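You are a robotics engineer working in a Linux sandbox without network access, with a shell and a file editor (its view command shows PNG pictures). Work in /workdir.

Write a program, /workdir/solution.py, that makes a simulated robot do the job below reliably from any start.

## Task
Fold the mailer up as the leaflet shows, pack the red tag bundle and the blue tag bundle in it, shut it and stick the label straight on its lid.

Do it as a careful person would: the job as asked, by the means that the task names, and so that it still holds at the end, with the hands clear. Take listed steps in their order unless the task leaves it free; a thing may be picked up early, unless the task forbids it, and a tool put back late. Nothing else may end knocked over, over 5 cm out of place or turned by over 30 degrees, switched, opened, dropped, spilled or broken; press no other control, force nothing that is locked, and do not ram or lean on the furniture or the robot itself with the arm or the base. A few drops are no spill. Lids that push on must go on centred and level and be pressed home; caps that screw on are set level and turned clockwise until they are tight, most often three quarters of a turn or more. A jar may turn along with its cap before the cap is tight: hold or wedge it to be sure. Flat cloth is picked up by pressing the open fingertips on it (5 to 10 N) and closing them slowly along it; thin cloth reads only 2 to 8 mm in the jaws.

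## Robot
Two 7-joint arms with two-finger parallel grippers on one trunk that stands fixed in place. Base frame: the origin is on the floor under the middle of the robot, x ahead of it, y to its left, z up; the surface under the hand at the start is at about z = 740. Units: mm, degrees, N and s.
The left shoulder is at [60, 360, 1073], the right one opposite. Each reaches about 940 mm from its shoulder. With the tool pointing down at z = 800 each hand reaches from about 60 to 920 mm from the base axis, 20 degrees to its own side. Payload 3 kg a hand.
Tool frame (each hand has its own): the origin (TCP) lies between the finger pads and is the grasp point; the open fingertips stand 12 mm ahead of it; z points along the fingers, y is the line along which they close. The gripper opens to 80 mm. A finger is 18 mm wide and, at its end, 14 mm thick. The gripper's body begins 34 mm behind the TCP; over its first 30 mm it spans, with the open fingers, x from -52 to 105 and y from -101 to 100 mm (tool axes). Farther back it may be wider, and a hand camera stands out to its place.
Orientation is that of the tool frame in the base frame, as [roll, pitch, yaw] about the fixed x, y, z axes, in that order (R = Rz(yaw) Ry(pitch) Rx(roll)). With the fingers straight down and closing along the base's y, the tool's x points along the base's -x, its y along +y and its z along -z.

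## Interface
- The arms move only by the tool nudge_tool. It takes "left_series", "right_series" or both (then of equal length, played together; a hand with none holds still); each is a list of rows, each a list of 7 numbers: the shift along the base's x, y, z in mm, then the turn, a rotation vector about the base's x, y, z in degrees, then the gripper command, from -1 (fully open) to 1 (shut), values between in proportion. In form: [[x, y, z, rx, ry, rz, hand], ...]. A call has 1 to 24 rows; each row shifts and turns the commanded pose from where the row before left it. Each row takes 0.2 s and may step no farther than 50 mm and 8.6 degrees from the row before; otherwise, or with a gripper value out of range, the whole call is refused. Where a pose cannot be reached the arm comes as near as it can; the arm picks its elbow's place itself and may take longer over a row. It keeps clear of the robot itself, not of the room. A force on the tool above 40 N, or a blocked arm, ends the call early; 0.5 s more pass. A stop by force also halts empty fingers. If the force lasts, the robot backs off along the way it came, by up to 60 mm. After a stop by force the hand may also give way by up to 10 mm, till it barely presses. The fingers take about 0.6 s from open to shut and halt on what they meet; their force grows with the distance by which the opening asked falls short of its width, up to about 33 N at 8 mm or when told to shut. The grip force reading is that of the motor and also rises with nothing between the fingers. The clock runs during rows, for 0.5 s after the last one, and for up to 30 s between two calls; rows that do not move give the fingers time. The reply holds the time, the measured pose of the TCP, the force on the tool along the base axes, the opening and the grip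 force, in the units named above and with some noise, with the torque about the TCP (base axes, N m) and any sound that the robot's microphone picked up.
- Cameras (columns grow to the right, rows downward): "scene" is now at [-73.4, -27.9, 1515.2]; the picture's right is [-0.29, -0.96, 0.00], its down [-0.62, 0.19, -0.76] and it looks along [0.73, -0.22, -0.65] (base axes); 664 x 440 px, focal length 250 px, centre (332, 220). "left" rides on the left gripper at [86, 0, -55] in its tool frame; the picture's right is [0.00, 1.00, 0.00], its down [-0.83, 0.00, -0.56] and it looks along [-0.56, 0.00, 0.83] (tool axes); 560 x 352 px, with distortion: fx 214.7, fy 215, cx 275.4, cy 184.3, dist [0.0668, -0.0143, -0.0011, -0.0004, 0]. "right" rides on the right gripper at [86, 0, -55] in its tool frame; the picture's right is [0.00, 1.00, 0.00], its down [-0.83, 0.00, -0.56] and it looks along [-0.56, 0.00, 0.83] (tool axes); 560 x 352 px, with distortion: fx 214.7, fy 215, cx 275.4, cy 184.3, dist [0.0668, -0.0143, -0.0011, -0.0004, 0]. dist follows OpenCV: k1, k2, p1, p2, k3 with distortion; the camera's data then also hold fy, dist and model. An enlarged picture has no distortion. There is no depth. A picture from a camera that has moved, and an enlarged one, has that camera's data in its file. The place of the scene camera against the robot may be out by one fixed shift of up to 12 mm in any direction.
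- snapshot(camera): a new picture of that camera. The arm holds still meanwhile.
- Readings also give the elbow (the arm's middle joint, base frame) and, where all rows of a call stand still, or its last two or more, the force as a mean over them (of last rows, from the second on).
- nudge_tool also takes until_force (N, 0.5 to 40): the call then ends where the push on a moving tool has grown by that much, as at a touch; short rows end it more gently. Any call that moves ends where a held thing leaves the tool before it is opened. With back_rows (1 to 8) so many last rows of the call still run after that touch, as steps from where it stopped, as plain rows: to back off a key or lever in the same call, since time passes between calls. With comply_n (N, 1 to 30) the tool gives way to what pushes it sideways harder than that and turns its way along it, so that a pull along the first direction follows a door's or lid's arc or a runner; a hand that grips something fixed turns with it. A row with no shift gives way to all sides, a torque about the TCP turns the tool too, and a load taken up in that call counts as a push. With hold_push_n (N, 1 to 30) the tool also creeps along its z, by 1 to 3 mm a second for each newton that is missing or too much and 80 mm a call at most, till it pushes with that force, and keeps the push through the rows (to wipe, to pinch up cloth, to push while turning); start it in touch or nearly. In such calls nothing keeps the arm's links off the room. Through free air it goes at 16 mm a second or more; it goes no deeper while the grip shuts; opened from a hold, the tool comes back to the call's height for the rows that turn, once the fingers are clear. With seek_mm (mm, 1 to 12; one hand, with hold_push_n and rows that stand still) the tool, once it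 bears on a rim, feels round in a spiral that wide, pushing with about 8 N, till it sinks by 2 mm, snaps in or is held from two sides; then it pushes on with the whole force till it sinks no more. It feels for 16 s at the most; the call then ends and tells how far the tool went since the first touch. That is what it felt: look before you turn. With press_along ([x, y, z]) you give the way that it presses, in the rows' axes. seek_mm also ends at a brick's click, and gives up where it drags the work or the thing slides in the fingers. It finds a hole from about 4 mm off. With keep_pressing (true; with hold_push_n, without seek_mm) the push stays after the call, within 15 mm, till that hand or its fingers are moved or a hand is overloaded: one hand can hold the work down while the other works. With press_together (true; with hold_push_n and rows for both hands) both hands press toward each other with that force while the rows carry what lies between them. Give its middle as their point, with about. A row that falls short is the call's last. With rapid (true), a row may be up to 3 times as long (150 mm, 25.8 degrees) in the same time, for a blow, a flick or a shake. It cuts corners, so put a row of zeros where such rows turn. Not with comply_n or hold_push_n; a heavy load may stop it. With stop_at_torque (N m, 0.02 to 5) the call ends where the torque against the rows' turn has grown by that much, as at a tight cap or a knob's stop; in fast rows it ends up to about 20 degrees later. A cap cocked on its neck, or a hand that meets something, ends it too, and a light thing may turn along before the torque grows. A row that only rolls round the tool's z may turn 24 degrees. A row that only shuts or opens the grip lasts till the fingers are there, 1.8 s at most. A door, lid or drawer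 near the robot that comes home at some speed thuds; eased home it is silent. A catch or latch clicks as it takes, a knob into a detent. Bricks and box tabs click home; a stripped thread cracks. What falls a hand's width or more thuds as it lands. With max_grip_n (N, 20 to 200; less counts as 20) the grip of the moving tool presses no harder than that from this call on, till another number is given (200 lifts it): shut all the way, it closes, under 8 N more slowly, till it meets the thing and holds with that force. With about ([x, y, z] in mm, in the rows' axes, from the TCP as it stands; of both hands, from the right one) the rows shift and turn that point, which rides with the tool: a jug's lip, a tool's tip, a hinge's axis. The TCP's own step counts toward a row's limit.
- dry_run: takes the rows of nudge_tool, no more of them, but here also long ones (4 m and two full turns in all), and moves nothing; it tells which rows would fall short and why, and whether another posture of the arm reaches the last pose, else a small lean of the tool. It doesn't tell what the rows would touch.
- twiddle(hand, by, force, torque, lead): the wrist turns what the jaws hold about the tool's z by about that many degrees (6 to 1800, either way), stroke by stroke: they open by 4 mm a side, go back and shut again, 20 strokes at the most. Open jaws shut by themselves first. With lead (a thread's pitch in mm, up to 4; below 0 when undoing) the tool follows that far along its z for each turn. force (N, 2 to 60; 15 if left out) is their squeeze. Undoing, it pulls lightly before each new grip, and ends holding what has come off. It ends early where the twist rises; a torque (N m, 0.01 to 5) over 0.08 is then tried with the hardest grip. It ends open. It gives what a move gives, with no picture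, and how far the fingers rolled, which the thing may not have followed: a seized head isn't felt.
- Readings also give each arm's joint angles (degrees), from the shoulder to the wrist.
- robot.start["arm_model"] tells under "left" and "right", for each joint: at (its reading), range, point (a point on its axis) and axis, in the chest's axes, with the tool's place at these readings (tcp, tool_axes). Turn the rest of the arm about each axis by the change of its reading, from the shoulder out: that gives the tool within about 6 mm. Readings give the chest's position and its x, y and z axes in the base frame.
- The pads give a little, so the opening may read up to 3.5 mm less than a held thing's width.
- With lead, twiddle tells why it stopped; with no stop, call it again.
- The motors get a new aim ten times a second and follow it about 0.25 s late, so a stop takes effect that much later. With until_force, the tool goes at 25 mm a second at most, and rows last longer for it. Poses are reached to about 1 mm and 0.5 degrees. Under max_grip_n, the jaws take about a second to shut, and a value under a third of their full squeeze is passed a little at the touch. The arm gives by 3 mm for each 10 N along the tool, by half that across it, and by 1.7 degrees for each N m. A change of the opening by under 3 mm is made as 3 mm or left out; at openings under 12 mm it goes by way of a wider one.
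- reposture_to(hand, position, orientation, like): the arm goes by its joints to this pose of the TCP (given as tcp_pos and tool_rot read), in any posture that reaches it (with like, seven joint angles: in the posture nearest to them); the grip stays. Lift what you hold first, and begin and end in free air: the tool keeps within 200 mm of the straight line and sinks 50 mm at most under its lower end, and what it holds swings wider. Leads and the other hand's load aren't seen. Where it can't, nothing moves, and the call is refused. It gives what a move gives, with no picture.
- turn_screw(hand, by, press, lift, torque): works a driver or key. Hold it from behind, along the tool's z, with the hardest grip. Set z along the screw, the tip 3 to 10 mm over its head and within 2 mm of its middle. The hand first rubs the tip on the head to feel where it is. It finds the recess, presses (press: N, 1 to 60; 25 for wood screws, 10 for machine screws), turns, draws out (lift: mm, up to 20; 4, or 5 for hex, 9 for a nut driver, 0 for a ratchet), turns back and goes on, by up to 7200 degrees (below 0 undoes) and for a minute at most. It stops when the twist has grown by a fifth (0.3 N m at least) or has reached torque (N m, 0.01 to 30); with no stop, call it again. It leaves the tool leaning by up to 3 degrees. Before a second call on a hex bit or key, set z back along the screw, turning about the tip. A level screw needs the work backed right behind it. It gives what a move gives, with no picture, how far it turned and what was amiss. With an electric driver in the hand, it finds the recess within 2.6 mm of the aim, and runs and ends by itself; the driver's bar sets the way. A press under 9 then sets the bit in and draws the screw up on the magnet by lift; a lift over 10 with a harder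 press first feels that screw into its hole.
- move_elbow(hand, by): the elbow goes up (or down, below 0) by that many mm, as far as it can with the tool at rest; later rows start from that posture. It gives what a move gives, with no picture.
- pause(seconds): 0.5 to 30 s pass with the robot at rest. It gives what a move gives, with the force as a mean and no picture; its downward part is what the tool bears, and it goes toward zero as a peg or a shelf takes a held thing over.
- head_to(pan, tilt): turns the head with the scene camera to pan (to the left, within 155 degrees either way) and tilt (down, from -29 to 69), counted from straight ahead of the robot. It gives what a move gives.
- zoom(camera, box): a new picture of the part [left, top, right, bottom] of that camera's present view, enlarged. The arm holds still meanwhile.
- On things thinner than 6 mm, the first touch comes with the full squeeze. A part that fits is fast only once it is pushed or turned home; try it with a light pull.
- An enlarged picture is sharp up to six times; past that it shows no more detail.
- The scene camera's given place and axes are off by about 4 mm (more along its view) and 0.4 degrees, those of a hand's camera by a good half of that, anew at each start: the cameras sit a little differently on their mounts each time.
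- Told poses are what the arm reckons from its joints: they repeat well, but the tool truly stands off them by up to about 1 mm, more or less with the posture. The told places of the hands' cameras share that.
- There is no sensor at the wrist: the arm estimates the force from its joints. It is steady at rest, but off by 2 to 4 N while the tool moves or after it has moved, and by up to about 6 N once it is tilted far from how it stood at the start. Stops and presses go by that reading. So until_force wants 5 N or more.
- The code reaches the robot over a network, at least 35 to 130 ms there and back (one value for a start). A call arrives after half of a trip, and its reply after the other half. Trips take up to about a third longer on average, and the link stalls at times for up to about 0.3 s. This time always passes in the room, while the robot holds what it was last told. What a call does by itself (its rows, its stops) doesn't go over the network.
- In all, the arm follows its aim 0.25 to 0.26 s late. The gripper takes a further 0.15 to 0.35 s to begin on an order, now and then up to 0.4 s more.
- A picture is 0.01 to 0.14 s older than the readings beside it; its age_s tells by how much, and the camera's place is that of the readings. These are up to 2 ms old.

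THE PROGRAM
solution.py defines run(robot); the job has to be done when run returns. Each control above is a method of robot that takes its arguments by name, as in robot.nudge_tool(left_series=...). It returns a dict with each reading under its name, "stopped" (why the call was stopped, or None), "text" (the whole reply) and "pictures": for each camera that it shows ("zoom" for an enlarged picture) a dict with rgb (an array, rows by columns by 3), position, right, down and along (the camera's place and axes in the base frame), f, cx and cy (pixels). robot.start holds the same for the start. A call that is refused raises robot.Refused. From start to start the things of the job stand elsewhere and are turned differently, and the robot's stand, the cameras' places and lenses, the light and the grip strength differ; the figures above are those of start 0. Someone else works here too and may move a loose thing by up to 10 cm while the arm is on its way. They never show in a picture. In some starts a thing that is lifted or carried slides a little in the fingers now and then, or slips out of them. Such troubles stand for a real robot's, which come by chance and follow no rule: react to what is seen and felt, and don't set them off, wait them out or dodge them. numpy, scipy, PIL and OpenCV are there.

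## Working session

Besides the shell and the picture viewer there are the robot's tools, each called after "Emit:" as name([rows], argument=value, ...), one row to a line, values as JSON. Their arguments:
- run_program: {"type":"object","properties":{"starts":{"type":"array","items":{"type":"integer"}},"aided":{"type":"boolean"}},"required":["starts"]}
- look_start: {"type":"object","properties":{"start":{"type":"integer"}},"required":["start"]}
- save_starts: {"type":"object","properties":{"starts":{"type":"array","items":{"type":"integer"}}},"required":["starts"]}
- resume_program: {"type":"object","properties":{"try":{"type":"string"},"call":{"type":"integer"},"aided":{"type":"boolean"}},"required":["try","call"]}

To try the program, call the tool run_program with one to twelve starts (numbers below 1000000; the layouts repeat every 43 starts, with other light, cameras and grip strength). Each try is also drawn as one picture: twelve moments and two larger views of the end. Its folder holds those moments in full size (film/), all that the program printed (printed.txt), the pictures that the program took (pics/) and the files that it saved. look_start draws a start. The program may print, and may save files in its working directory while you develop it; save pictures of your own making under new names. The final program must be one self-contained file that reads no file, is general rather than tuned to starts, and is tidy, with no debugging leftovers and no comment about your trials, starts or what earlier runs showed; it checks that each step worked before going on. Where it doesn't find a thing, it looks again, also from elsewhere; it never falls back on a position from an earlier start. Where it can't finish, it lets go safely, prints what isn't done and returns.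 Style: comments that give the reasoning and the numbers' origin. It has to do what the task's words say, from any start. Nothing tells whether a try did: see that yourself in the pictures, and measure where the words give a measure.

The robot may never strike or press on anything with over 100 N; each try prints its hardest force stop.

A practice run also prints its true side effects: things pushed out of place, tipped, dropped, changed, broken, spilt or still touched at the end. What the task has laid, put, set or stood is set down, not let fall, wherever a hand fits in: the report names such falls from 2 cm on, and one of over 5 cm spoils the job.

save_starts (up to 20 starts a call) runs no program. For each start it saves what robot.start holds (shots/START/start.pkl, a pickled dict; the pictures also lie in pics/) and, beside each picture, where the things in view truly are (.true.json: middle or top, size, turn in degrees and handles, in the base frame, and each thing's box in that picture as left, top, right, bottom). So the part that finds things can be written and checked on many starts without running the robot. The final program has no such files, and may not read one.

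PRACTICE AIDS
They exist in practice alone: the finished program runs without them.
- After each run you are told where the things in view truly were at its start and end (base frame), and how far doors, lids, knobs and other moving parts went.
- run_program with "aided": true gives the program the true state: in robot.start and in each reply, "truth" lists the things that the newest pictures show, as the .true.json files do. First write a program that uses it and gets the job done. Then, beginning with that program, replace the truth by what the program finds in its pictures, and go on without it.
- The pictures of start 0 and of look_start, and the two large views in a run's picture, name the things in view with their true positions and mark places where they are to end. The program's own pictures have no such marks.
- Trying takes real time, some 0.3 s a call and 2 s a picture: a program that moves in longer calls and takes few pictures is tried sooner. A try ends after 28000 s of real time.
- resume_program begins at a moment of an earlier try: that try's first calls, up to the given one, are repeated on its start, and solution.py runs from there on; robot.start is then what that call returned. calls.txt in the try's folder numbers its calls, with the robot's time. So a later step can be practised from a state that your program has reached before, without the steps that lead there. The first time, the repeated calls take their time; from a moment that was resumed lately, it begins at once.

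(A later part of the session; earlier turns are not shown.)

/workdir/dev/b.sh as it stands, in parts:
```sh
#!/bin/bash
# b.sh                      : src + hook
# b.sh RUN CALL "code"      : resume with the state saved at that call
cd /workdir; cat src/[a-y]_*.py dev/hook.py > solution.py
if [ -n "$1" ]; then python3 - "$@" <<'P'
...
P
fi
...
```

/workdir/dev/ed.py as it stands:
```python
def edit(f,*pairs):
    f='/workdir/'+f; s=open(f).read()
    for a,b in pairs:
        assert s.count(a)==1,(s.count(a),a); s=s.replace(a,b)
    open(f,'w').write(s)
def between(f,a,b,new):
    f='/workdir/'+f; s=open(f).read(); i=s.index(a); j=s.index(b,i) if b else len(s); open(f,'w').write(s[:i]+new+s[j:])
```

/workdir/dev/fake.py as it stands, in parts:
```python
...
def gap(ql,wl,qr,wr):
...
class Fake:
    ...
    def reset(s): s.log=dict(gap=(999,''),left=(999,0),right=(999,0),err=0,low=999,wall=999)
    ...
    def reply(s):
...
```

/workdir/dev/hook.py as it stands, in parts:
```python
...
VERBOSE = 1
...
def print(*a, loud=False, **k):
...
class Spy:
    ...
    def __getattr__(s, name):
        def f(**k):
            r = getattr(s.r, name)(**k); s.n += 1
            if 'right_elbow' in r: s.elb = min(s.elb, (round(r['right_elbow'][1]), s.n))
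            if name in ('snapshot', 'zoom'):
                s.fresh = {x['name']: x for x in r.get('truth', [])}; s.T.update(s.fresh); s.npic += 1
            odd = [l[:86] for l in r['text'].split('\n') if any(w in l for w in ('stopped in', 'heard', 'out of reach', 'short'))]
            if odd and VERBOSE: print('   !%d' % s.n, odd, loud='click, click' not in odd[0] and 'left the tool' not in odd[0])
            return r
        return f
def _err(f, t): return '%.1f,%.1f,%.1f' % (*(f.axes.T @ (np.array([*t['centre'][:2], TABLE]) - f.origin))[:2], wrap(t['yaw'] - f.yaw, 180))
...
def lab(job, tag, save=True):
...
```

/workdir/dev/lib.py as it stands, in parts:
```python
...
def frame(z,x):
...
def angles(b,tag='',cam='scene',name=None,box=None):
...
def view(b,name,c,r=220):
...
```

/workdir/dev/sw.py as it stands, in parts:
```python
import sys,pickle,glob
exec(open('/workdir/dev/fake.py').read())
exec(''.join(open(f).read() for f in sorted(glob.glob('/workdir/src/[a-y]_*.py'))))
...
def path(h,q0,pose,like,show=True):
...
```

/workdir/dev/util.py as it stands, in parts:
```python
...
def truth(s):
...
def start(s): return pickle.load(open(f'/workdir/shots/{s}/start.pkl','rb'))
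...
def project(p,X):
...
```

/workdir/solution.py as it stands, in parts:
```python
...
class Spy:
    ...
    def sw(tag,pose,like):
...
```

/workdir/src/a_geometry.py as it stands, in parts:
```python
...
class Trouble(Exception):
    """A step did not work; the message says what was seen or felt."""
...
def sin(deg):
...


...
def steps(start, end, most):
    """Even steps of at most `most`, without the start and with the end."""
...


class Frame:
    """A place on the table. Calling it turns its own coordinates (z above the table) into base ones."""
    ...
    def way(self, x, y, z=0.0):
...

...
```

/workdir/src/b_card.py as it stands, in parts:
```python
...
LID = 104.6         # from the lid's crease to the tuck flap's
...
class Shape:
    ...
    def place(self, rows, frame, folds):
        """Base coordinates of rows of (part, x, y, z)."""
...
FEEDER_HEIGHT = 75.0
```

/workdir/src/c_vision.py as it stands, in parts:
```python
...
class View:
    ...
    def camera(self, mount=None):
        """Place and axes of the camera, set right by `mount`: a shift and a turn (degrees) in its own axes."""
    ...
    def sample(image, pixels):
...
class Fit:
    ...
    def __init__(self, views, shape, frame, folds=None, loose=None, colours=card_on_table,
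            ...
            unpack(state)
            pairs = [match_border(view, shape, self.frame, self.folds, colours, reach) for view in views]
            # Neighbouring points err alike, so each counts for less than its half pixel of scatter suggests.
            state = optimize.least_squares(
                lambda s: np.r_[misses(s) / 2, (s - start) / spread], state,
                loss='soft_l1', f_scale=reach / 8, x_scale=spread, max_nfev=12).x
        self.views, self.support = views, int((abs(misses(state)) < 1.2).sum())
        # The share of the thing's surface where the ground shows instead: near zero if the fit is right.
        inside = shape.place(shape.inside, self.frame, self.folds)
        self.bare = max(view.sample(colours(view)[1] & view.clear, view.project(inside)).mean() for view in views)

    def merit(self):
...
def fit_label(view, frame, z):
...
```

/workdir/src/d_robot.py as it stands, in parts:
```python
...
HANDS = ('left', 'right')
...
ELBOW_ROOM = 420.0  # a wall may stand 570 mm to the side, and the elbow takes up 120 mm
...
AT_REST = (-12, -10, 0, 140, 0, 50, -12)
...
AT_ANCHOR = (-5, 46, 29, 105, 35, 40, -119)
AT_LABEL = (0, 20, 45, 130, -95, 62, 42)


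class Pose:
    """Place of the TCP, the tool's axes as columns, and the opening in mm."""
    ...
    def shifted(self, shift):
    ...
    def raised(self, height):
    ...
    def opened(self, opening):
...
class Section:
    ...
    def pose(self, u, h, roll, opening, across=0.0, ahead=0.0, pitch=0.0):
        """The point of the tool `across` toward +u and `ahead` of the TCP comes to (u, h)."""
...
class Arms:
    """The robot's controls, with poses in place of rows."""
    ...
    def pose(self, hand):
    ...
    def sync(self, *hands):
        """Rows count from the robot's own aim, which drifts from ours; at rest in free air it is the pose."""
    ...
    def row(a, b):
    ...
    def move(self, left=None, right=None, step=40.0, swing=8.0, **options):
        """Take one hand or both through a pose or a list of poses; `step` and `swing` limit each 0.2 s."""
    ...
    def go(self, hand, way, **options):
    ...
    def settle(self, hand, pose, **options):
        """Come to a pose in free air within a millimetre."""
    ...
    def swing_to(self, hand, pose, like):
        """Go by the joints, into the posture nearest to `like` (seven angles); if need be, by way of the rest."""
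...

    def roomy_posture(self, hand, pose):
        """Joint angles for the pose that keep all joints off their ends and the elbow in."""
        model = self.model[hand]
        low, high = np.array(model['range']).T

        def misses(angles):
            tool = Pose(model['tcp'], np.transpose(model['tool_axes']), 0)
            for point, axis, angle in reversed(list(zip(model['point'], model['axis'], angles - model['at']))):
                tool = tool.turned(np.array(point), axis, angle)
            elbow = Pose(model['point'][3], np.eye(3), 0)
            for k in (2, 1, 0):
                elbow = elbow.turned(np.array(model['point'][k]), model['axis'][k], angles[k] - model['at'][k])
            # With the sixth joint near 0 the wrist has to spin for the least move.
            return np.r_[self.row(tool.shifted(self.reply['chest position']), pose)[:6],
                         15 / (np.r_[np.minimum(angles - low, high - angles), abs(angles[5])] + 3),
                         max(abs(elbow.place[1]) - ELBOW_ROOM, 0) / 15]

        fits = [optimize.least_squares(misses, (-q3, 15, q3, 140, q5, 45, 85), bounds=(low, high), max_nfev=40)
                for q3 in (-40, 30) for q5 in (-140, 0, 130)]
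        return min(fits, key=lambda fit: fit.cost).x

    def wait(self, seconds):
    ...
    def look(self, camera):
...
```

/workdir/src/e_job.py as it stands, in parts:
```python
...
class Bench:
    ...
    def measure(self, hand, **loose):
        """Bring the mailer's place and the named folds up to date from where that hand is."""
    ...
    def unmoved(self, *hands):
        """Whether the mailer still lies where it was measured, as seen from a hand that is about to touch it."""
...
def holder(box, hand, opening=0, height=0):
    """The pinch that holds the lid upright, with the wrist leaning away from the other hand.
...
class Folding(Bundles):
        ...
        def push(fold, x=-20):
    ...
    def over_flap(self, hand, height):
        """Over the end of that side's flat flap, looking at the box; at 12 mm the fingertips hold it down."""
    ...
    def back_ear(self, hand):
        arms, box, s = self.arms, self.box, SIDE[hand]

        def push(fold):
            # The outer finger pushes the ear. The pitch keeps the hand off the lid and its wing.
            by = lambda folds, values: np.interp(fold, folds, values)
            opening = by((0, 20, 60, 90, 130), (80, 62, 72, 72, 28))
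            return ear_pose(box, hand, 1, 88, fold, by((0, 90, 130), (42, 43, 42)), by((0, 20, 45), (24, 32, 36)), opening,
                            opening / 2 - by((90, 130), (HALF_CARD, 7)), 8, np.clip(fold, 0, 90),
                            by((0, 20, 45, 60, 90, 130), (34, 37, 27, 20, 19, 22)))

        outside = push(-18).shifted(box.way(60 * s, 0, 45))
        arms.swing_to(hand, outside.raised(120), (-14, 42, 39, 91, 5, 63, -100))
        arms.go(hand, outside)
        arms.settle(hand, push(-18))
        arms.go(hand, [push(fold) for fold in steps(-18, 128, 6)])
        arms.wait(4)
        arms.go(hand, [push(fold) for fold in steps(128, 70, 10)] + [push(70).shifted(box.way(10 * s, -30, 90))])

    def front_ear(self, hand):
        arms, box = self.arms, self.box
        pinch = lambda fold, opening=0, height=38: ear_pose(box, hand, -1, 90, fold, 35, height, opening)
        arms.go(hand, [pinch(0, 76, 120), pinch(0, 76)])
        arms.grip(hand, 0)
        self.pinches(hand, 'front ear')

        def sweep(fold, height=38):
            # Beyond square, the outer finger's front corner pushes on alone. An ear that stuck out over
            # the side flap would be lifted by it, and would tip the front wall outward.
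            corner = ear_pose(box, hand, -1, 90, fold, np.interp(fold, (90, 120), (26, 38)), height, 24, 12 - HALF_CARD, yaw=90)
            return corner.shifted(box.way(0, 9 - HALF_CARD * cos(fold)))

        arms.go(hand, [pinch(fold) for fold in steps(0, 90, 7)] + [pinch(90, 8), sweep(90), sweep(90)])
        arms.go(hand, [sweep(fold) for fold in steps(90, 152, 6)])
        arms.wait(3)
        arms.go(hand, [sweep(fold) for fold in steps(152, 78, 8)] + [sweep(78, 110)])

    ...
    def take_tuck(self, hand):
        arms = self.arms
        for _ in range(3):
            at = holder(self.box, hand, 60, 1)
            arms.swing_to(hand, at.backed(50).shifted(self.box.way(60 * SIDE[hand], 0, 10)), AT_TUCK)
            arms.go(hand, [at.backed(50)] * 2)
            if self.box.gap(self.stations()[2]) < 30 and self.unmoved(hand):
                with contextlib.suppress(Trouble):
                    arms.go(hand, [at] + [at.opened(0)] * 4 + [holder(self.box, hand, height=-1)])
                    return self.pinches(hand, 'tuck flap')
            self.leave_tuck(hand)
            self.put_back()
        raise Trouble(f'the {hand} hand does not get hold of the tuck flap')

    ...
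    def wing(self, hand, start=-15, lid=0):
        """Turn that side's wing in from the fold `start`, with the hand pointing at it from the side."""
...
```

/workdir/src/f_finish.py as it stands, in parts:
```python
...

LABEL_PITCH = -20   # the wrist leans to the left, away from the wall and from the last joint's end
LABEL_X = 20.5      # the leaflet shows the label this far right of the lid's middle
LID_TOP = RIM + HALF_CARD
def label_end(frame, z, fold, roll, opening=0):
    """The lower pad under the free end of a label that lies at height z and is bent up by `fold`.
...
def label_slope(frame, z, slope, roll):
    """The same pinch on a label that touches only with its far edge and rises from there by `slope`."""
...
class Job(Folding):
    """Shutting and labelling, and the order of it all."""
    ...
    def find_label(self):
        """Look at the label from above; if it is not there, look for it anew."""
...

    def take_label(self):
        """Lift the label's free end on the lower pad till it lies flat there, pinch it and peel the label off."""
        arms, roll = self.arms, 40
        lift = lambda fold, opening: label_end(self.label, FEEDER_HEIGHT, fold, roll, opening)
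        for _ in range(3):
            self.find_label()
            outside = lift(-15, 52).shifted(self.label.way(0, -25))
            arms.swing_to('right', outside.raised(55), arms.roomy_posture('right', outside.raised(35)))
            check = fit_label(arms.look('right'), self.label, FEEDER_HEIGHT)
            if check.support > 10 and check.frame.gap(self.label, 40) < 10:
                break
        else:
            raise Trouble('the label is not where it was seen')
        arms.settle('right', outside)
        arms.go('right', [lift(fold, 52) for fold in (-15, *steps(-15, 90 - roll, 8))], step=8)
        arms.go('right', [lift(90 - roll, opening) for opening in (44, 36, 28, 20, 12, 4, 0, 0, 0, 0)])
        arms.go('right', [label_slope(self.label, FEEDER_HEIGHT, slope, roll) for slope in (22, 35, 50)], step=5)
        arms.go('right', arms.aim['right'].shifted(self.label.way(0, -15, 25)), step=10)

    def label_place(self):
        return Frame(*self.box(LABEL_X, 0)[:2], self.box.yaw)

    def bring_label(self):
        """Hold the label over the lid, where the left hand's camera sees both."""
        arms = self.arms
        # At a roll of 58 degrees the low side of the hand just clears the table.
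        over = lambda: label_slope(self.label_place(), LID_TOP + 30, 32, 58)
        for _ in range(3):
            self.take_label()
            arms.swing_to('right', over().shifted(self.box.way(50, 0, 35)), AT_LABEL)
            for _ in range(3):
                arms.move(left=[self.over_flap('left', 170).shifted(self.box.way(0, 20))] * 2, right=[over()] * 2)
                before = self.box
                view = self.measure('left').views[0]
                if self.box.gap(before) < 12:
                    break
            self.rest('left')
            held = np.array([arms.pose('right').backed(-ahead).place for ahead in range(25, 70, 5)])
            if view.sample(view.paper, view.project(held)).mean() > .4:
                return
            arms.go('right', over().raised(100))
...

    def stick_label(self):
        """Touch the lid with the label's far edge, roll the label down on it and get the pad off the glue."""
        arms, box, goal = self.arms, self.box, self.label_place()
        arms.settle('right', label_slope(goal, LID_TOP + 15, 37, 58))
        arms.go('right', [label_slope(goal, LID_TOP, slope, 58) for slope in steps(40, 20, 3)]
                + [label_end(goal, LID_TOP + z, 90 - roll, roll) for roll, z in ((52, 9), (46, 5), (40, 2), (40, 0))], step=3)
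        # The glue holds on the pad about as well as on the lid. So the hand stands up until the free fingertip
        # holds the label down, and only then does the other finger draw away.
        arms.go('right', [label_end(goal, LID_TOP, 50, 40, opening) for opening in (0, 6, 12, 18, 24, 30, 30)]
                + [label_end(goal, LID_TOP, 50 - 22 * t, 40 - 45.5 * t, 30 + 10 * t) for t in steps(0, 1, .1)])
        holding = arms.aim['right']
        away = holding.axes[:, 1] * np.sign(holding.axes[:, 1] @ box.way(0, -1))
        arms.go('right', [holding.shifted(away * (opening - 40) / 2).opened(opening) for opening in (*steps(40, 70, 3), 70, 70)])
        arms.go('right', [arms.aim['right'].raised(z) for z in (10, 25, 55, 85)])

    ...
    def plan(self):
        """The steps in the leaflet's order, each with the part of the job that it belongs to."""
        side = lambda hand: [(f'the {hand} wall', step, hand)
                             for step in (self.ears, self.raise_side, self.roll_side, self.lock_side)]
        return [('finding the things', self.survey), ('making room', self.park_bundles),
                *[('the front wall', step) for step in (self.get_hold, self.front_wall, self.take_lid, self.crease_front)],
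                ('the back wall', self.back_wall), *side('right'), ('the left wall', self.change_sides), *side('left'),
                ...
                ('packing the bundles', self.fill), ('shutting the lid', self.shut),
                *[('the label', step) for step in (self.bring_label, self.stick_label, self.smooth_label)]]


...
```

```bash
cd /workdir; cat > /tmp/e.py <<'E'
import sys; sys.path.insert(0,'/workdir/dev')
from ed import *
edit('src/d_robot.py',
("""        low, high = np.array(model['range']).T
""","""        low, high = np.array(model['range'], float).T
        low[5] = 10     # below this the hand folds against the forearm, and the wrist has to spin for the least move
"""),
("""            # With the sixth joint near 0 the wrist has to spin for the least move.
""",""),
("15 / (np.r_[np.minimum(angles - low, high - angles), abs(angles[5])] + 3),","15 / (np.minimum(angles - low, high - angles) + 3),"),
("""(-q3, 15, q3, 140, q5, 45, 85), bounds=(low, high), max_nfev=40)
                for q3 in (-40, 30) for q5 in (-140, 0, 130)]""","""(-q3, 15, q3, 140, q5, 45, q7), bounds=(low, high), max_nfev=40)
                for q3 in (-40, 30) for q5, q7 in ((-100, 20), (0, -40), (130, -170))]"""))
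edit('src/c_vision.py',
("""        inside = shape.place(shape.inside, self.frame, self.folds)
        self.bare = max(view.sample(colours(view)[1] & view.clear, view.project(inside)).mean() for view in views)
""","""        # Faces that are seen within 10 degrees of edge-on tell nothing.
        inside = shape.place(shape.inside, self.frame, self.folds)
        normals = shape.place(shape.inside + (0, 0, 0, 1), self.frame, self.folds) - inside

        def bare(view):
            rays = inside - view.camera()[0]
            facing = abs((rays * normals).sum(1)) > sin(10) * np.linalg.norm(rays, axis=1)
            return (view.sample(colours(view)[1] & view.clear, view.project(inside)) * facing).mean()

        self.bare = max(map(bare, views))
"""))
edit('src/e_job.py',
("""            # The outer finger pushes the ear. The pitch keeps the hand off the lid and its wing.
""","""            # The outer finger pushes the ear. The pitch keeps the hand off the lid and its wing, and from
            # -12 degrees on the plug on the hand's back passes in front of the wing.
"""),
("outside = push(-18).shifted","outside = push(-12).shifted"),("arms.settle(hand, push(-18))","arms.settle(hand, push(-12))"),("steps(-18, 128, 6)","steps(-12, 128, 6)"),
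("""        arms.go(hand, [pinch(0, 76, 120), pinch(0, 76)])
""","""        arms.go(hand, [pinch(-15, 76, 120), pinch(-15, 76)])     # turned like this, the hand comes down clear of the wing
"""),
("steps(0, 90, 7)] + [pinch(90, 8)","steps(-15, 90, 7)] + [pinch(90, 8)"),
("""            at = holder(self.box, hand, 60, 1)
""","""            # The flap is pinched where it stands, or the box would slide; pressed down, it can be drawn upright.
            lean = self.folds['back'] + self.folds['lid'] - 91.5
            at = holder(self.box, hand, 60, 1).shifted(self.box.way(0, -(LID + 40) * sin(np.clip(lean, -5, 8))))
"""),
("arms.go(hand, [at] + [at.opened(0)] * 4 + [holder(self.box, hand, height=-1)])",
 "arms.go(hand, [at] + [at.opened(0)] * 5 + [at.opened(0).raised(-2)] * 2 + [holder(self.box, hand, height=-1)])"))
E
python3 /tmp/e.py; cat > /tmp/a.py <<'E'
exec(open('/workdir/dev/sw.py').read())
from util import truth
import time
F=Fake(); F.start['chest position']=np.array([0,0,1073.]); a=Arms(F); t0=time.time(); L={}
for s in range(43):
    t=truth(s)['label']; lab=Frame(*t['centre'][:2],t['yaw']); P=label_end(lab,75,-15,40,52).shifted(lab.way(0,-25)).raised(35); L[s]=(round(lab.x),round(lab.y),round(lab.yaw))
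    q=a.roomy_posture('right',P); p,R,Pt,_=ARM['right'].fk(q)
    print(s,L[s],q.round().astype(int).tolist(),round(Pt[3][1]),'%.1f'%np.linalg.norm(Arms.row(Pose(p,R,0),P)[:6]),end=' | ' if s%2==0 else '\n')
print(time.time()-t0); pickle.dump(L,open('/workdir/dev/labels.pkl','wb'))
E
python3 /tmp/a.py
```

```text
0 (594, -340, -71) [97, 73, -73, 146, 138, 38, -177] -43 0.0 | 1 (648, -492, -115) [-28, 20, 20, 132, -100, 36, 22] -420 0.0
2 (677, -467, -72) [70, 75, -74, 132, 135, 46, -187] -96 0.0 | 3 (659, -448, -98) [-28, 20, 20, 132, -116, 27, 23] -421 0.0
4 (657, -557, -91) [63, 74, -72, 130, 131, 35, -174] -120 0.0 | 5 (613, -294, -110) [-32, 24, 51, 136, -92, 55, 27] -401 0.0
6 (405, -515, -73) [-93, -65, 98, 174, 141, 58, -207] -73 4.8 | 7 (555, -459, -71) [86, 77, -76, 155, 143, 55, -191] -54 0.1
8 (498, -342, -102) [7, 0, 3, 159, -104, 34, 37] -345 0.0 | 9 (728, -439, -119) [-25, 31, 27, 116, -89, 48, 15] -420 0.0
10 (638, -460, -109) [-32, 19, 26, 135, -105, 35, 23] -420 0.0 | 11 (686, -556, -75) [57, 77, -75, 127, 134, 51, -190] -142 0.0
12 (730, -439, -91) [71, 80, -71, 120, 116, 28, -148] -88 0.0 | 13 (753, -452, -121) [-22, 34, 25, 111, -86, 48, 12] -420 0.0
14 (474, -522, -96) [89, 70, -72, 161, 144, 36, -177] -55 0.1 | 15 (668, -434, -115) [-30, 24, 31, 129, -95, 44, 20] -420 0.0
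16 (579, -456, -55) [78, 88, -79, 152, 143, 77, -200] -67 0.2 | 17 (795, -522, -74) [47, 73, -68, 106, 124, 38, -181] -182 0.0
18 (539, -425, -73) [94, 74, -75, 157, 143, 48, -187] -45 0.1 | 19 (675, -418, -94) [-28, 22, 23, 130, -116, 27, 21] -421 0.0
20 (637, -421, -64) [79, 78, -76, 142, 139, 55, -191] -67 0.0 | 21 (560, -412, -80) [95, 73, -73, 152, 140, 37, -176] -45 0.0
22 (590, -419, -106) [-47, 15, 44, 144, -109, 38, 27] -420 0.0 | 23 (595, -436, -70) [84, 76, -76, 148, 140, 51, -189] -58 0.0
24 (559, -483, -64) [79, 84, -77, 154, 143, 70, -197] -65 0.1 | 25 (591, -361, -103) [-46, 17, 52, 144, -106, 43, 27] -416 0.0
26 (488, -504, -115) [-58, 1, 43, 157, -116, 31, 38] -386 0.0 | 27 (439, -499, -62) [51, -38, -102, 156, -161, 13, -12] -574 4.5
28 (506, -463, -108) [-70, 3, 60, 156, -118, 31, 37] -390 0.0 | 29 (725, -357, -51) [72, 80, -77, 126, 135, 59, -194] -85 0.1
30 (497, -407, -81) [105, 70, -72, 161, 144, 35, -177] -45 0.1 | 31 (608, -415, -101) [-42, 16, 38, 142, -113, 35, 26] -420 0.0
32 (772, -404, -94) [-21, 33, 19, 112, -103, 28, 7] -421 0.0 | 33 (650, -345, -120) [-29, 27, 44, 128, -87, 58, 25] -408 0.0
34 (650, -268, -83) [-36, 25, 46, 135, -115, 38, 18] -420 0.0 | 35 (618, -477, -61) [73, 84, -78, 144, 141, 68, -197] -82 0.1
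36 (563, -539, -69) [70, 84, -78, 151, 142, 70, -197] -90 0.1 | 37 (598, -354, -58) [92, 78, -76, 149, 141, 56, -191] -44 0.1
38 (624, -447, -115) [-36, 19, 34, 137, -99, 42, 24] -420 0.0 | 39 (515, -558, -86) [76, 76, -75, 156, 143, 51, -189] -78 0.1
40 (606, -386, -109) [-43, 18, 47, 141, -101, 45, 26] -420 0.0 | 41 (595, -363, -110) [-41, 18, 49, 142, -98, 47, 27] -410 0.0
42 (420, -399, -106) [-53, -18, 58, 170, -113, 20, 51] -271 0.1 | 16.573732376098633
```

```bash
cd /workdir; cat > /tmp/a.py <<'E'
exec(open('/workdir/dev/sw.py').read())
A=ARM['right']; L=pickle.load(open('/workdir/dev/labels.pkl','rb'))
def best(pose,seeds,room=420):
    lo,hi=A.lim.T.astype(float); lo[5]=5
    def f(q):
        p,R,P,_=A.fk(q)
        return np.r_[p-pose.place,np.degrees(Rot.from_matrix(R@pose.axes.T).as_rotvec()),15/(np.minimum(q-lo,hi-q)+3),max(abs(P[3][1])-room,0)/15]
    fits=[optimize.least_squares(f,s,bounds=(lo,hi),max_nfev=40) for s in seeds]
    r=min(fits,key=lambda r:r.cost); return r.x,r.cost,A.fk(r.x)[2][3][1]
neg=[(-q3,15,q3,140,q5,45,q7) for q3 in (-20,40) for q5,q7 in ((-100,20),(0,-40))]
C=((40,-30),(30,-20),(30,-30),(22,-20),(22,-30),(15,-20))
print(C)
for s in (29,16,37,35,27,20,24,36,23,0,6,17,11,14,39,42,7,4):
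    lab=Frame(*L[s]); out=[]
    for roll,pitch in C:
        LABEL_PITCH=pitch; P=label_end(lab,75,20,roll,52)
        q,c,e=best(P,neg)
        out.append('%4.1f %4.0f %2.0f %4.0f e%3.0f'%(c,q[4],q[5],q[6],-e))
    print('%2d %4d'%(s,L[s][2]),*out,sep=' |')
E
python3 /tmp/a.py
```

```text
((40, -30), (30, -20), (30, -30), (22, -20), (22, -30), (15, -20))
29  -51 | 2.2 -155 13   24 e429 |12.6 -105  8  -39 e476 | 1.7 -125 11  -10 e430 | 4.1  -77  9  -63 e445 | 0.9 -102 15  -35 e425 | 0.9  -62 14  -77 e425
16  -55 |29.6 -162 21   23 e488 |23.1 -158  7   14 e485 | 4.7 -159 14   22 e443 |18.8 -121  7  -27 e488 | 2.2 -142 11    4 e430 | 9.4  -95  8  -52 e466
37  -58 | 1.1 -154 26   32 e422 | 3.0 -141 10   11 e434 | 0.5 -135 22    9 e421 | 2.3 -111 10  -22 e434 | 0.4 -117 22  -12 e421 | 1.0  -89 14  -43 e425
35  -61 |13.4 -161 19   31 e463 |22.0 -151  6   13 e479 | 2.3 -153 11   23 e430 |16.0 -106  7  -36 e484 | 2.3 -127 10   -7 e433 | 6.9  -81  8  -60 e457
27  -62 |61.6 -163 27   14 e517 |30.5 -161 10    9 e508 |15.6 -161 21   18 e467 |13.2 -158  8   10 e468 | 2.8 -158 16   17 e433 |10.2 -132  8  -18 e465
20  -64 | 1.2 -155 21   34 e424 | 7.4 -134  8    4 e454 | 0.7 -133 16    9 e422 | 4.7 -100  9  -31 e448 | 0.6 -112 17  -15 e422 | 1.6  -77 12  -53 e430
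24  -64 |15.4 -162 24   32 e462 |13.9 -158  8   23 e469 | 1.9 -156 15   27 e428 |13.2 -125  7  -15 e474 | 1.3 -136 13    4 e426 | 7.2  -97  8  -43 e458
36  -69 |19.2 -162 22   33 e472 |21.1 -158  7   23 e483 | 3.2 -157 13   30 e436 |20.0 -119  7  -22 e492 | 2.6 -137 10    6 e434 |11.1  -91  8  -49 e472
23  -70 | 0.8 -151 26   36 e421 | 3.6 -140  9   17 e437 | 0.5 -132 20   13 e421 | 3.2 -108 10  -18 e440 | 0.5 -113 20   -9 e421 | 1.4  -84 12  -42 e429
 0  -71 | 0.3 -133 36   24 e420 | 0.6 -122 18    7 e422 | 0.3 -117 33    5 e420 | 0.5 -101 19  -16 e422 | 0.2 -103 33  -11 e420 | 0.4  -84 23  -33 e421
 6  -73 |32.4 -163 32   28 e470 |18.6 -161 14   18 e483 | 5.2 -160 24   27 e439 | 6.3 -157  9   18 e448 | 1.2 -151 19   18 e422 | 5.5 -133  9  -10 e449
17  -74 | 3.7 -123  9    8 e442 | 0.5   92 22 -170 e246 | 2.3  -88 11  -30 e436 | 0.5   66 20 -153 e267 | 0.8  -66 15  -53 e424 | 0.5  -30 19  -90 e421
11  -75 | 2.5 -155 12   41 e431 | 0.7  111 23 -194 e236 | 4.0 -122  9    2 e443 | 0.5   92 22 -178 e235 | 2.6  -94 10  -29 e437 | 3.0  -43  9  -81 e436
14  -96 | 0.5 -136 35   38 e420 | 0.9 -136 16   29 e423 | 0.4 -122 29   19 e420 | 1.2 -114 13    4 e426 | 0.4 -107 27    2 e420 | 1.0  -91 14  -20 e425
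39  -86 | 1.2 -155 26   45 e423 | 4.6 -154  9   37 e440 | 0.7 -139 19   26 e422 | 6.7 -120  8   -3 e455 | 0.7 -120 16    3 e423 | 4.2  -92  9  -32 e446
42 -106 | 0.9 -100 44   39 e349 | 0.9 -104 27   28 e366 | 0.7  -90 38   23 e354 | 0.8  -91 25   11 e377 | 0.6  -81 38    9 e368 | 0.7  -81 32   -3 e420
 7  -71 | 1.5 -157 27   40 e424 | 3.7 -152  9   28 e436 | 0.6 -140 20   19 e421 | 4.4 -119  9   -9 e445 | 0.6 -121 19   -2 e422 | 2.3  -93 11  -36 e435
 4  -91 | 0.5 -128 21   27 e421 | 5.0 -105  9   -4 e449 | 0.6 -104 18   -0 e422 | 2.7  -73 10  -37 e437 | 0.4  -84 20  -22 e422 | 0.8  -51 15  -58 e424
```

```bash
cd /workdir; cat > /tmp/e.py <<'E'
import sys; sys.path.insert(0,'/workdir/dev')
from ed import *
edit('src/d_robot.py',
("for q3 in (-40, 30) for q5, q7 in ((-100, 20), (0, -40), (130, -170))]","for q3 in (-20, 40)]"),
("(-q3, 15, q3, 140, q5, 45, q7), bounds","(-q3, 15, q3, 140, -100, 45, 20), bounds"),
("    def roomy_posture(self, hand, pose):\n        \"\"\"Joint angles for the pose that keep all joints off their ends and the elbow in.\"\"\"",
 "    def roomy_posture(self, hand, pose):\n        \"\"\"Joint angles for a pose that points outward, with all joints off their ends and the elbow in.\"\"\""),
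("max(abs(elbow.place[1]) - ELBOW_ROOM, 0) / 15]","max(abs(elbow.place[1]) - max(ELBOW_ROOM, abs(pose.place[1]) - 50), 0) / 15]"),
("AT_LABEL = (0, 20, 45, 130, -95, 62, 42)\n",""))
edit('src/f_finish.py',("LABEL_PITCH = -20   # the wrist leans to the left, away from the wall and from the last joint's end",
"LABEL_PITCH = -45   # the wrist leans to the left: off the wall, and bent enough however the feeder is turned"))
between('src/f_finish.py',"    def take_label(","    def stick_label(",'''    def take_label(self):
        """Lift the label's free end on the lower pad till it lies flat there, pinch it and peel the label off."""
        arms, roll = self.arms, 40
        lift = lambda fold, opening: label_end(self.label, FEEDER_HEIGHT, fold, roll, opening)
        for _ in range(4):
            self.find_label()
            outside = lift(-15, 52).shifted(self.label.way(0, -25))
            arms.swing_to('right', outside.raised(55), arms.roomy_posture('right', outside.raised(35)))
            check = fit_label(arms.look('right'), self.label, FEEDER_HEIGHT)
            if check.support < 10 or check.frame.gap(self.label, 40) > 10:      # it has been moved meanwhile
                continue
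            arms.settle('right', outside)
            arms.go('right', [lift(fold, 52) for fold in (-15, *steps(-15, 90 - roll, 8))], step=8)
            arms.go('right', [lift(90 - roll, opening) for opening in (44, 36, 28, 20, 12, 4, 0, 0, 0, 0)])
            arms.go('right', [label_slope(self.label, FEEDER_HEIGHT, slope, roll) for slope in (22, 35, 50)], step=5)
            arms.go('right', [arms.aim['right'].shifted(self.label.way(0, -15, z)) for z in (25, 25)], step=10)
            view = arms.look('right')
            bed = np.array([self.label(x, y, FEEDER_HEIGHT) for x in range(-20, 21, 5) for y in range(10, 36, 5)])
            if view.sample(view.paper, view.project(bed)).mean() < .4:
                return
        raise Trouble('the label does not come off the feeder')

    def label_place(self):
        return Frame(*self.box(LABEL_X, 0)[:2], self.box.yaw)

    def bring_label(self):
        """Measure the box from above and hold the label over its place; the camera sees the label edge-on."""
        arms = self.arms
        for _ in range(3):
            arms.swing_to('right', self.over_flap('right', 220).shifted(self.box.way(-60, 0)), AT_REST)
            arms.wait(.5)
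            self.measure('right')
            # At a roll of 58 degrees the low side of the hand just clears the table.
            over = label_slope(self.label_place(), LID_TOP + 30, 32, 58)
            arms.swing_to('right', over.raised(45), arms.roomy_posture('right', over))
            arms.go('right', [over] * 2)
            if self.unmoved('right'):
                return
            arms.go('right', over.raised(100))
        raise Trouble('the box does not stay in its place')

''')
edit('src/f_finish.py',("(self.bring_label, self.stick_label, self.smooth_label)","(self.take_label, self.bring_label, self.stick_label, self.smooth_label)"))
E
python3 /tmp/e.py; cat > /tmp/a.py <<'E'
exec(open('/workdir/dev/sw.py').read())
L=pickle.load(open('/workdir/dev/labels.pkl','rb'))
F=Fake(); F.start['chest position']=np.array([0,0,1073.]); a=Arms(F)
for s in range(43):
    lab=Frame(*L[s]); P=label_end(lab,75,-15,40,52).shifted(lab.way(0,-25)).raised(35)
    q=a.roomy_posture('right',P); p,R,Pt,_=ARM['right'].fk(q)
    if q[5]<45 or q[4]<-140 or q[3]>160: print(s,L[s],q.round().astype(int).tolist(),round(Pt[3][1]),'%.1f'%np.linalg.norm(Arms.row(Pose(p,R,0),P)[:6]))
for box in (Frame(590,-50,-108),Frame(520,-50,-108),Frame(590,30,-108),Frame(650,-130,-130),Frame(520,30,-85)):
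    P=label_slope(Frame(*box(LABEL_X,0)[:2],box.yaw), LID_TOP + 30, 32, 58); q=a.roomy_posture('right',P); 
    F.q['right']=q; F.q['left']=np.array([-18,-18,2,145,1,54,-16.]); F.reset(); job=Job.__new__(Job); job.arms=a; a.reply=F.reply()|{'chest position':np.array([0,0,1073.])}; a.sync(*HANDS); job.box=box
    job.stick_label(); print(box,q.round(),F.q['right'].round(),F.log); a.reply['chest position']=np.array([0,0,1073.])
E
python3 /tmp/a.py
```

```text
2 (677, -467, -72) [-30, 23, 22, 131, -131, 40, 18] -432 0.0
6 (405, -515, -73) [-86, -16, 70, 171, -160, 38, 60] -296 1.5
7 (555, -459, -71) [-48, 10, 37, 152, -140, 44, 29] -415 0.0
11 (686, -556, -75) [-56, 31, 38, 126, -137, 42, 9] -511 0.0
14 (474, -522, -96) [0, 3, -11, 160, -116, 48, 32] -375 0.0
16 (579, -456, -55) [-53, 14, 38, 146, -161, 37, 30] -442 1.7
17 (795, -522, -74) [-37, 40, 27, 106, -125, 39, 0] -485 0.0
18 (539, -425, -73) [-3, 6, 1, 155, -131, 43, 33] -366 0.0
20 (637, -421, -64) [-33, 18, 26, 139, -140, 40, 23] -420 0.0
23 (595, -436, -70) [-41, 14, 34, 146, -136, 44, 25] -420 0.0
24 (559, -483, -64) [-67, 14, 49, 150, -154, 41, 28] -454 0.2
27 (439, -499, -62) [49, -18, -81, 168, -162, 44, 21] -478 4.9
29 (725, -357, -51) [-24, 29, 22, 122, -145, 32, 18] -420 0.1
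30 (497, -407, -81) [6, 2, -1, 161, -116, 48, 32] -352 0.0
35 (618, -477, -61) [-47, 18, 31, 140, -154, 37, 27] -451 0.2
36 (563, -539, -69) [-82, 21, 57, 147, -154, 43, 19] -506 0.2
37 (598, -354, -58) [-44, 16, 45, 147, -141, 45, 23] -420 0.0
39 (515, -558, -86) [-38, 8, 17, 153, -136, 43, 32] -414 0.0
42 (420, -399, -106) [19, 0, 1, 164, -77, 59, 31] -332 0.1
(590.0, -50.0) turned -108.0 [ 44.  41.   6.  99. -59.  91.  32.] [ 24.  44.  20.  82. -30. 100. -24.] {'gap': (np.float64(198.9274221288328), 'hand/flange'), 'left': (np.float64(29.0), np.int64(4)), 'right': (np.float64(45.455625478669596), np.int64(2)), 'err': np.float64(0.00860593764090532), 'low': np.float64(87.8994892593663), 'wall': np.float64(135.0)}
(520.0, -50.0) turned -108.0 [ 44.  35.  10. 109. -56.  93.  38.] [ 22.  35.  24.  98. -27.  95. -18.] {'gap': (np.float64(206.15328443969076), 'hand/flange'), 'left': (np.float64(29.0), np.int64(4)), 'right': (np.float64(53.96228505049907), np.int64(2)), 'err': np.float64(0.008787887256233598), 'low': np.float64(87.89948923811471), 'wall': np.float64(135.0)}
(590.0, 30.0) turned -108.0 [ 57.  51.  -5.  82. -50.  95.  25.] [ 37.  55.  12.  60. -24. 109. -26.] {'gap': (np.float64(131.50373100547165), 'hand/flange'), 'left': (np.float64(29.0), np.int64(4)), 'right': (np.float64(33.764703111224534), np.int64(2)), 'err': np.float64(0.008196930504399538), 'low': np.float64(87.89948944676928), 'wall': np.float64(135.0)}
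(650.0, -130.0) turned -130.0 [ 42.  51.  -4.  81. -45.  99.  28.] [ 20.  51.  12.  67. -20. 107. -19.] {'gap': (np.float64(275.44483233192295), 'hand/flange'), 'left': (np.float64(29.0), np.int64(4)), 'right': (np.float64(38.66759830788815), np.int64(2)), 'err': np.float64(0.007940131711133357), 'low': np.float64(87.89948951662734), 'wall': np.float64(135.0)}
(520.0, 30.0) turned -85.0 [ 43.  35.  17. 112. -74.  86.  34.] [ 27.  40.  29.  92. -41.  96. -28.] {'gap': (np.float64(135.54228090371072), 'hand/flange'), 'left': (np.float64(29.0), np.int64(4)), 'right': (np.float64(48.78588587949459), np.int64(2)), 'err': np.float64(0.009123950237407313), 'low': np.float64(87.89948921059329), 'wall': np.float64(135.0)}
```

```bash
cd /workdir; sed -i 's/arms, roll = self.arms, 40/arms, roll = self.arms, 30/; s/lift(-15, 52)/lift(-15, 60)/; s/lift(fold, 52) for fold/lift(fold, 60) for fold/; s/for opening in (44, 36, 28/for opening in (52, 44, 36, 28/' src/f_finish.py; sed -i 's/label_end(lab,75,-15,40,52)/label_end(lab,75,-15,30,60)/; /^for box in/,$d' /tmp/a.py; python3 /tmp/a.py | awk '{print}' | head -20; ls runs/156_start37 | grep state | tail -4; dev/b.sh 156_start37 290 "trace_label(job,3)
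go_on(job,'take_label'); summary(job)"
```

```text
2 (677, -467, -72) [-29, 24, 21, 128, -118, 38, 0] -430 0.0
6 (405, -515, -73) [-82, -12, 63, 168, -152, 32, 41] -321 0.2
7 (555, -459, -71) [-51, 12, 41, 149, -128, 41, 11] -422 0.0
11 (686, -556, -75) [-56, 33, 40, 124, -124, 43, -9] -517 0.0
14 (474, -522, -96) [-12, 3, 0, 157, -106, 44, 15] -381 0.0
16 (579, -456, -55) [-44, 14, 29, 143, -150, 32, 16] -431 0.1
17 (795, -522, -74) [-36, 42, 28, 103, -112, 40, -18] -484 0.0
18 (539, -425, -73) [-50, 10, 46, 153, -121, 44, 12] -405 0.0
20 (637, -421, -64) [-32, 19, 26, 136, -127, 37, 5] -420 0.0
23 (595, -436, -70) [-39, 15, 33, 143, -123, 42, 8] -420 0.0
24 (559, -483, -64) [-63, 14, 46, 147, -142, 37, 11] -451 0.0
27 (439, -499, -62) [51, -16, -82, 166, -157, 40, 12] -470 0.5
29 (725, -357, -51) [-24, 30, 23, 120, -130, 31, -3] -420 0.0
30 (497, -407, -81) [0, 3, 4, 158, -106, 44, 16] -355 0.0
35 (618, -477, -61) [-43, 19, 29, 137, -140, 33, 9] -447 0.0
36 (563, -539, -69) [-75, 20, 52, 145, -141, 39, 5] -493 0.0
37 (598, -354, -58) [-43, 17, 44, 144, -128, 42, 6] -420 0.0
39 (515, -558, -86) [-61, 10, 40, 151, -124, 42, 12] -438 0.0
42 (420, -399, -106) [-75, 15, 89, 161, -79, 70, 21] -420 0.0
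state_278_anchor.pkl
state_290_shut.pkl
state_294_find_label.pkl
state_302_take_label.pkl
```

Emit:
resume_program(try="runs/156_start37", call=290, aided=true)

```text
start 37: the program ran to its end; ended at 707 s after 57 calls; force stops 0; side effects: none; picture: runs/159_start37/film.png
truly, at the start (base frame, mm): mailer middle [568.0, -24.0, 741.0], turned -107.0 degrees; red tag bundle middle [760.0, 146.0, 748.0], turned -170.0 degrees; mailer inside top [572.0, -25.0, 743.0], turned -107.0 degrees; blue tag bundle middle [622.0, 377.0, 748.0], turned -140.0 degrees; label middle [598.0, -354.0, 815.0], turned -58.0 degrees; label feeder middle [632.0, -332.0, 777.0], turned -58.0 degrees; mailer left inner wall middle [622.0, 148.0, 741.0], turned to 0.0 degrees (shut 90.0, open 0.0); mailer left wall top middle [612.0, 118.0, 741.0], turned to 0.0 degrees (shut 90.0, open 0.0); mailer left front ear middle [523.0, 104.0, 741.0], turned to -0.0 degrees (shut 90.0, open 0.0); mailer left outer wall middle [603.0, 88.0, 741.0], turned to -0.0 degrees (shut 90.0, open 0.0); mailer right back ear middle [614.0, -152.0, 741.0], turned to 0.0 degrees (shut 90.0, open 0.0); mailer right inner wall middle [515.0, -196.0, 741.0], turned to 0.0 degrees (shut 90.0, open 0.0); mailer right lid wing middle [696.0, -166.0, 741.0], turned to 0.0 degrees (shut 90.0, open 0.0); mailer right wall top middle [524.0, -166.0, 741.0], turned to 0.0 degrees (shut 90.0, open 0.0); mailer right outer wall middle [534.0, -136.0, 741.0], turned to -0.0 degrees (shut 90.0, open 0.0); mailer left back ear middle [678.0, 56.0, 741.0], turned to 0.0 degrees (shut 90.0, open 0.0)
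truly, at the end (base frame, mm): mailer middle [604.0, -58.0, 741.0], turned -109.0 degrees; red tag bundle middle [599.0, -87.0, 751.0], turned 161.0 degrees; mailer inside top [608.0, -59.0, 743.0], turned -109.0 degrees; blue tag bundle middle [620.0, -31.0, 751.0], turned 161.0 degrees; label middle [598.0, -79.0, 798.0], turned -110.0 degrees; label feeder middle [632.0, -332.0, 777.0], turned -58.0 degrees; head plate middle [640.0, 497.0, 758.0], turned 0.0 degrees; plate rest middle [640.0, 536.0, 746.0], turned -90.0 degrees; stripper plate middle [640.0, 575.0, 756.0], turned 0.0 degrees; mailer right wall top middle [576.0, -138.0, 799.0], turned to 89.5 degrees (shut 90.0, open 0.0); mailer right outer wall middle [575.0, -141.0, 770.0], turned to 89.5 degrees (shut 90.0, open 0.0); mailer right front ear middle [547.0, -128.0, 769.0], turned to 89.5 degrees (shut 90.0, open 0.0); mailer right lid wing middle [579.0, -131.0, 775.0], turned to 88.9 degrees (shut 90.0, open 0.0); mailer right back ear middle [604.0, -148.0, 768.0], turned to 89.5 degrees (shut 90.0, open 0.0); hole punch middle [675.0, 670.0, 770.0], turned -90.0 degrees; punch block middle [675.0, 670.0, 762.0], turned -90.0 degrees
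truly, parts that move: mailer left inner wall turns from 90 (shut) to 0 (open) degrees: 0 at the start, -2.9 to 99.3 on the way, 89 at the end; mailer left wall top turns from 90 (shut) to 0 (open) degrees: 0 at the start, -3.4 to 99.5 on the way, 90.2 at the end; mailer left front ear turns from 90 (shut) to 0 (open) degrees: -0 at the start, -68.8 to 158.6 on the way, 89.5 at the end; mailer left outer wall turns from 90 (shut) to 0 (open) degrees: -0 at the start, -6.9 to 90.5 on the way, 89.5 at the end; mailer right back ear turns from 90 (shut) to 0 (open) degrees: 0 at the start, -9.1 to 132.6 on the way, 89.5 at the end; mailer right inner wall turns from 90 (shut) to 0 (open) degrees: 0 at the start, -2.1 to 102.3 on the way, 89.8 at the end; mailer right lid wing turns from 90 (shut) to 0 (open) degrees: 0 at the start, -1.4 to 153 on the way, 88.9 at the end; mailer right wall top turns from 90 (shut) to 0 (open) degrees: 0 at the start, -2.6 to 93.4 on the way, 89.5 at the end
  294 find_label -1.1,0.8,-0.2
   !297 ['stopped in row 3 (right hand): the arm was blocked; the commanded pose is now the meas']
   !298 ['right hand out of reach, approached as far as the arm can: row 1']
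  L t03 [284.2  87.8 115.8] F [0.1 1.8 0.6] w59.8 [275.6  93.2  88. ] 50.5 0 [815.0, 840.0]
  L t04 [304.   71.9 101.7] F [-2.9  3.3  5. ] w0.4 [275.3  94.1  88. ] 50.5 0 [815.0, 840.0]
  L t05 [292.1  81.7 141.7] F [-1.7  2.3  0.3] w0.4 [269.6  98.6 107. ] 50.5 50 [815.0, 880.0]
  L t06 [303.8  72.7 166.2] F [-2.5  2.5 -0.8] w0.4 [286.7  85.3 126. ] 50.5 63 [829.0, 904.0]
308 take_label q [ -18.    7.   19.  143. -121.   31.    4.]
  311 measure r err -2.7,-1.1,0.4 n162 b0.00  | BW=91 FW=89 L=92 RBE=90 RFE=90 RIW=90 RLW=89 ROW=90 RWT=90 TF=88
  L t07 [ 20.4 -30.5 135.7] F [-0.3  1.4  0.7] w0.4 [ 20.3   5.5 109. ] -0.6 38 [824.0, 875.0]
  315 unmoved r True
315 bring_label
  L t08 [ 20.3 -26.6 126.4] F [-0.5  0.8  2.2] w0.4 [ 20.    9.6 100. ] -0.6 38 [814.0, 865.0]
  L t09 [ 20.7 -32.9  81.8] F [-0.8  0.8  2.3] w0.4 [20.   6.5 69. ] -0.6 5 [798.0, 820.0]
  L t10 [ 20.  -17.6  75.6] F [1.9 1.  7.3] w38.5 [20.3  2.4 66. ] -1.6 3 [797.0, 815.0]
  L t11 [ 19.  -31.6  76.6] F [0.3 5.4 7.3] w70.2 [20.3  2.4 58. ] -1.6 3 [796.0, 800.0]
  L t12 [ 20.4 -33.9 157.7] F [ 0.8  0.7 -1.1] w69.8 [20.7  1.4 58. ] -1.6 3 [796.0, 800.0]
325 stick_label
  L t13 [ 5.6 -1.3 83.8] F [0.  0.  0.5] w49.7 [20.7  1.4 58. ] -1.6 3 [796.0, 800.0]
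  L t14 [ 5.2  0.8 83.9] F [ 0.1  0.3 -1.8] w49.7 [20.3  2.4 58. ] -1.6 3 [796.0, 800.0]
  L t15 [35.2  1.2 84. ] F [-0.5 -0.1 -1.5] w49.7 [20.3  2.4 58. ] -1.6 3 [796.0, 800.0]
  L t16 [35.8 -0.4 83. ] F [ 0.2  0.6 -1.6] w49.7 [20.3  2.4 58. ] -1.6 3 [796.0, 800.0]
  L t17 [35.5 -0.5 83.3] F [ 0.2  0.6 -1.6] w0.0 [20.3  2.4 58. ] -1.6 3 [796.0, 800.0]
  L t18 [35.3 -0.2 83.9] F [ 0.1 -0.2 -1. ] w0.0 [19.4  2.  58. ] -1.6 3 [796.0, 800.0]
  L t19 [ 5.  -0.3 84.1] F [ 0.4  0.1 -0.8] w0.0 [19.4  2.  58. ] -1.6 3 [796.0, 800.0]
  L t20 [ 6.   0.1 83.1] F [ 1.  -0.5 -1.7] w0.0 [19.1  3.  58. ] -1.6 3 [796.0, 800.0]
  L t21 [100.6  -0.2 148.8] F [ 0.3  0.2 -0.1] w56.2 [19.1  3.  58. ] -1.6 3 [796.0, 800.0]
  345 measure r err -1.9,-1.4,0.4 n183 b0.00  | BW=91 FW=89 LWT=90 L=92 RBE=90 RFE=90 RIW=90 RLW=89 ROW=90 RWT=90 TF=88
346 smooth_label
END lid 91.5 label 22.1,0.4,-0.6 [796.0, 800.0]
```

```bash
cd /workdir; python3 - <<'E'
import sys; sys.path.insert(0,'/workdir/dev')
from ed import *
edit('dev/hook.py',("odd = [l[:86] for l in","odd = [l for l in"),
("if odd and VERBOSE: print('   !%d' % s.n, odd, loud='click, click' not in odd[0] and 'left the tool' not in odd[0])",
"""if odd and VERBOSE:
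                odd = ' / '.join(odd).replace('the force on the tool ', 'F ').replace('the commanded pose is now the measured one', '').replace('stopped in ', '')
                print('   !%d' % s.n, odd[:330], *([np.round(r['right_elbow'])] if 'blocked' in odd else []), loud=not any(w in odd for w in ('click, click', 'left the tool', 'as much as was asked')))"""))
E
dev/b.sh 156_start37 290 "trace_elbow(job)
job.take_label()"
```

```text
(no output)
```

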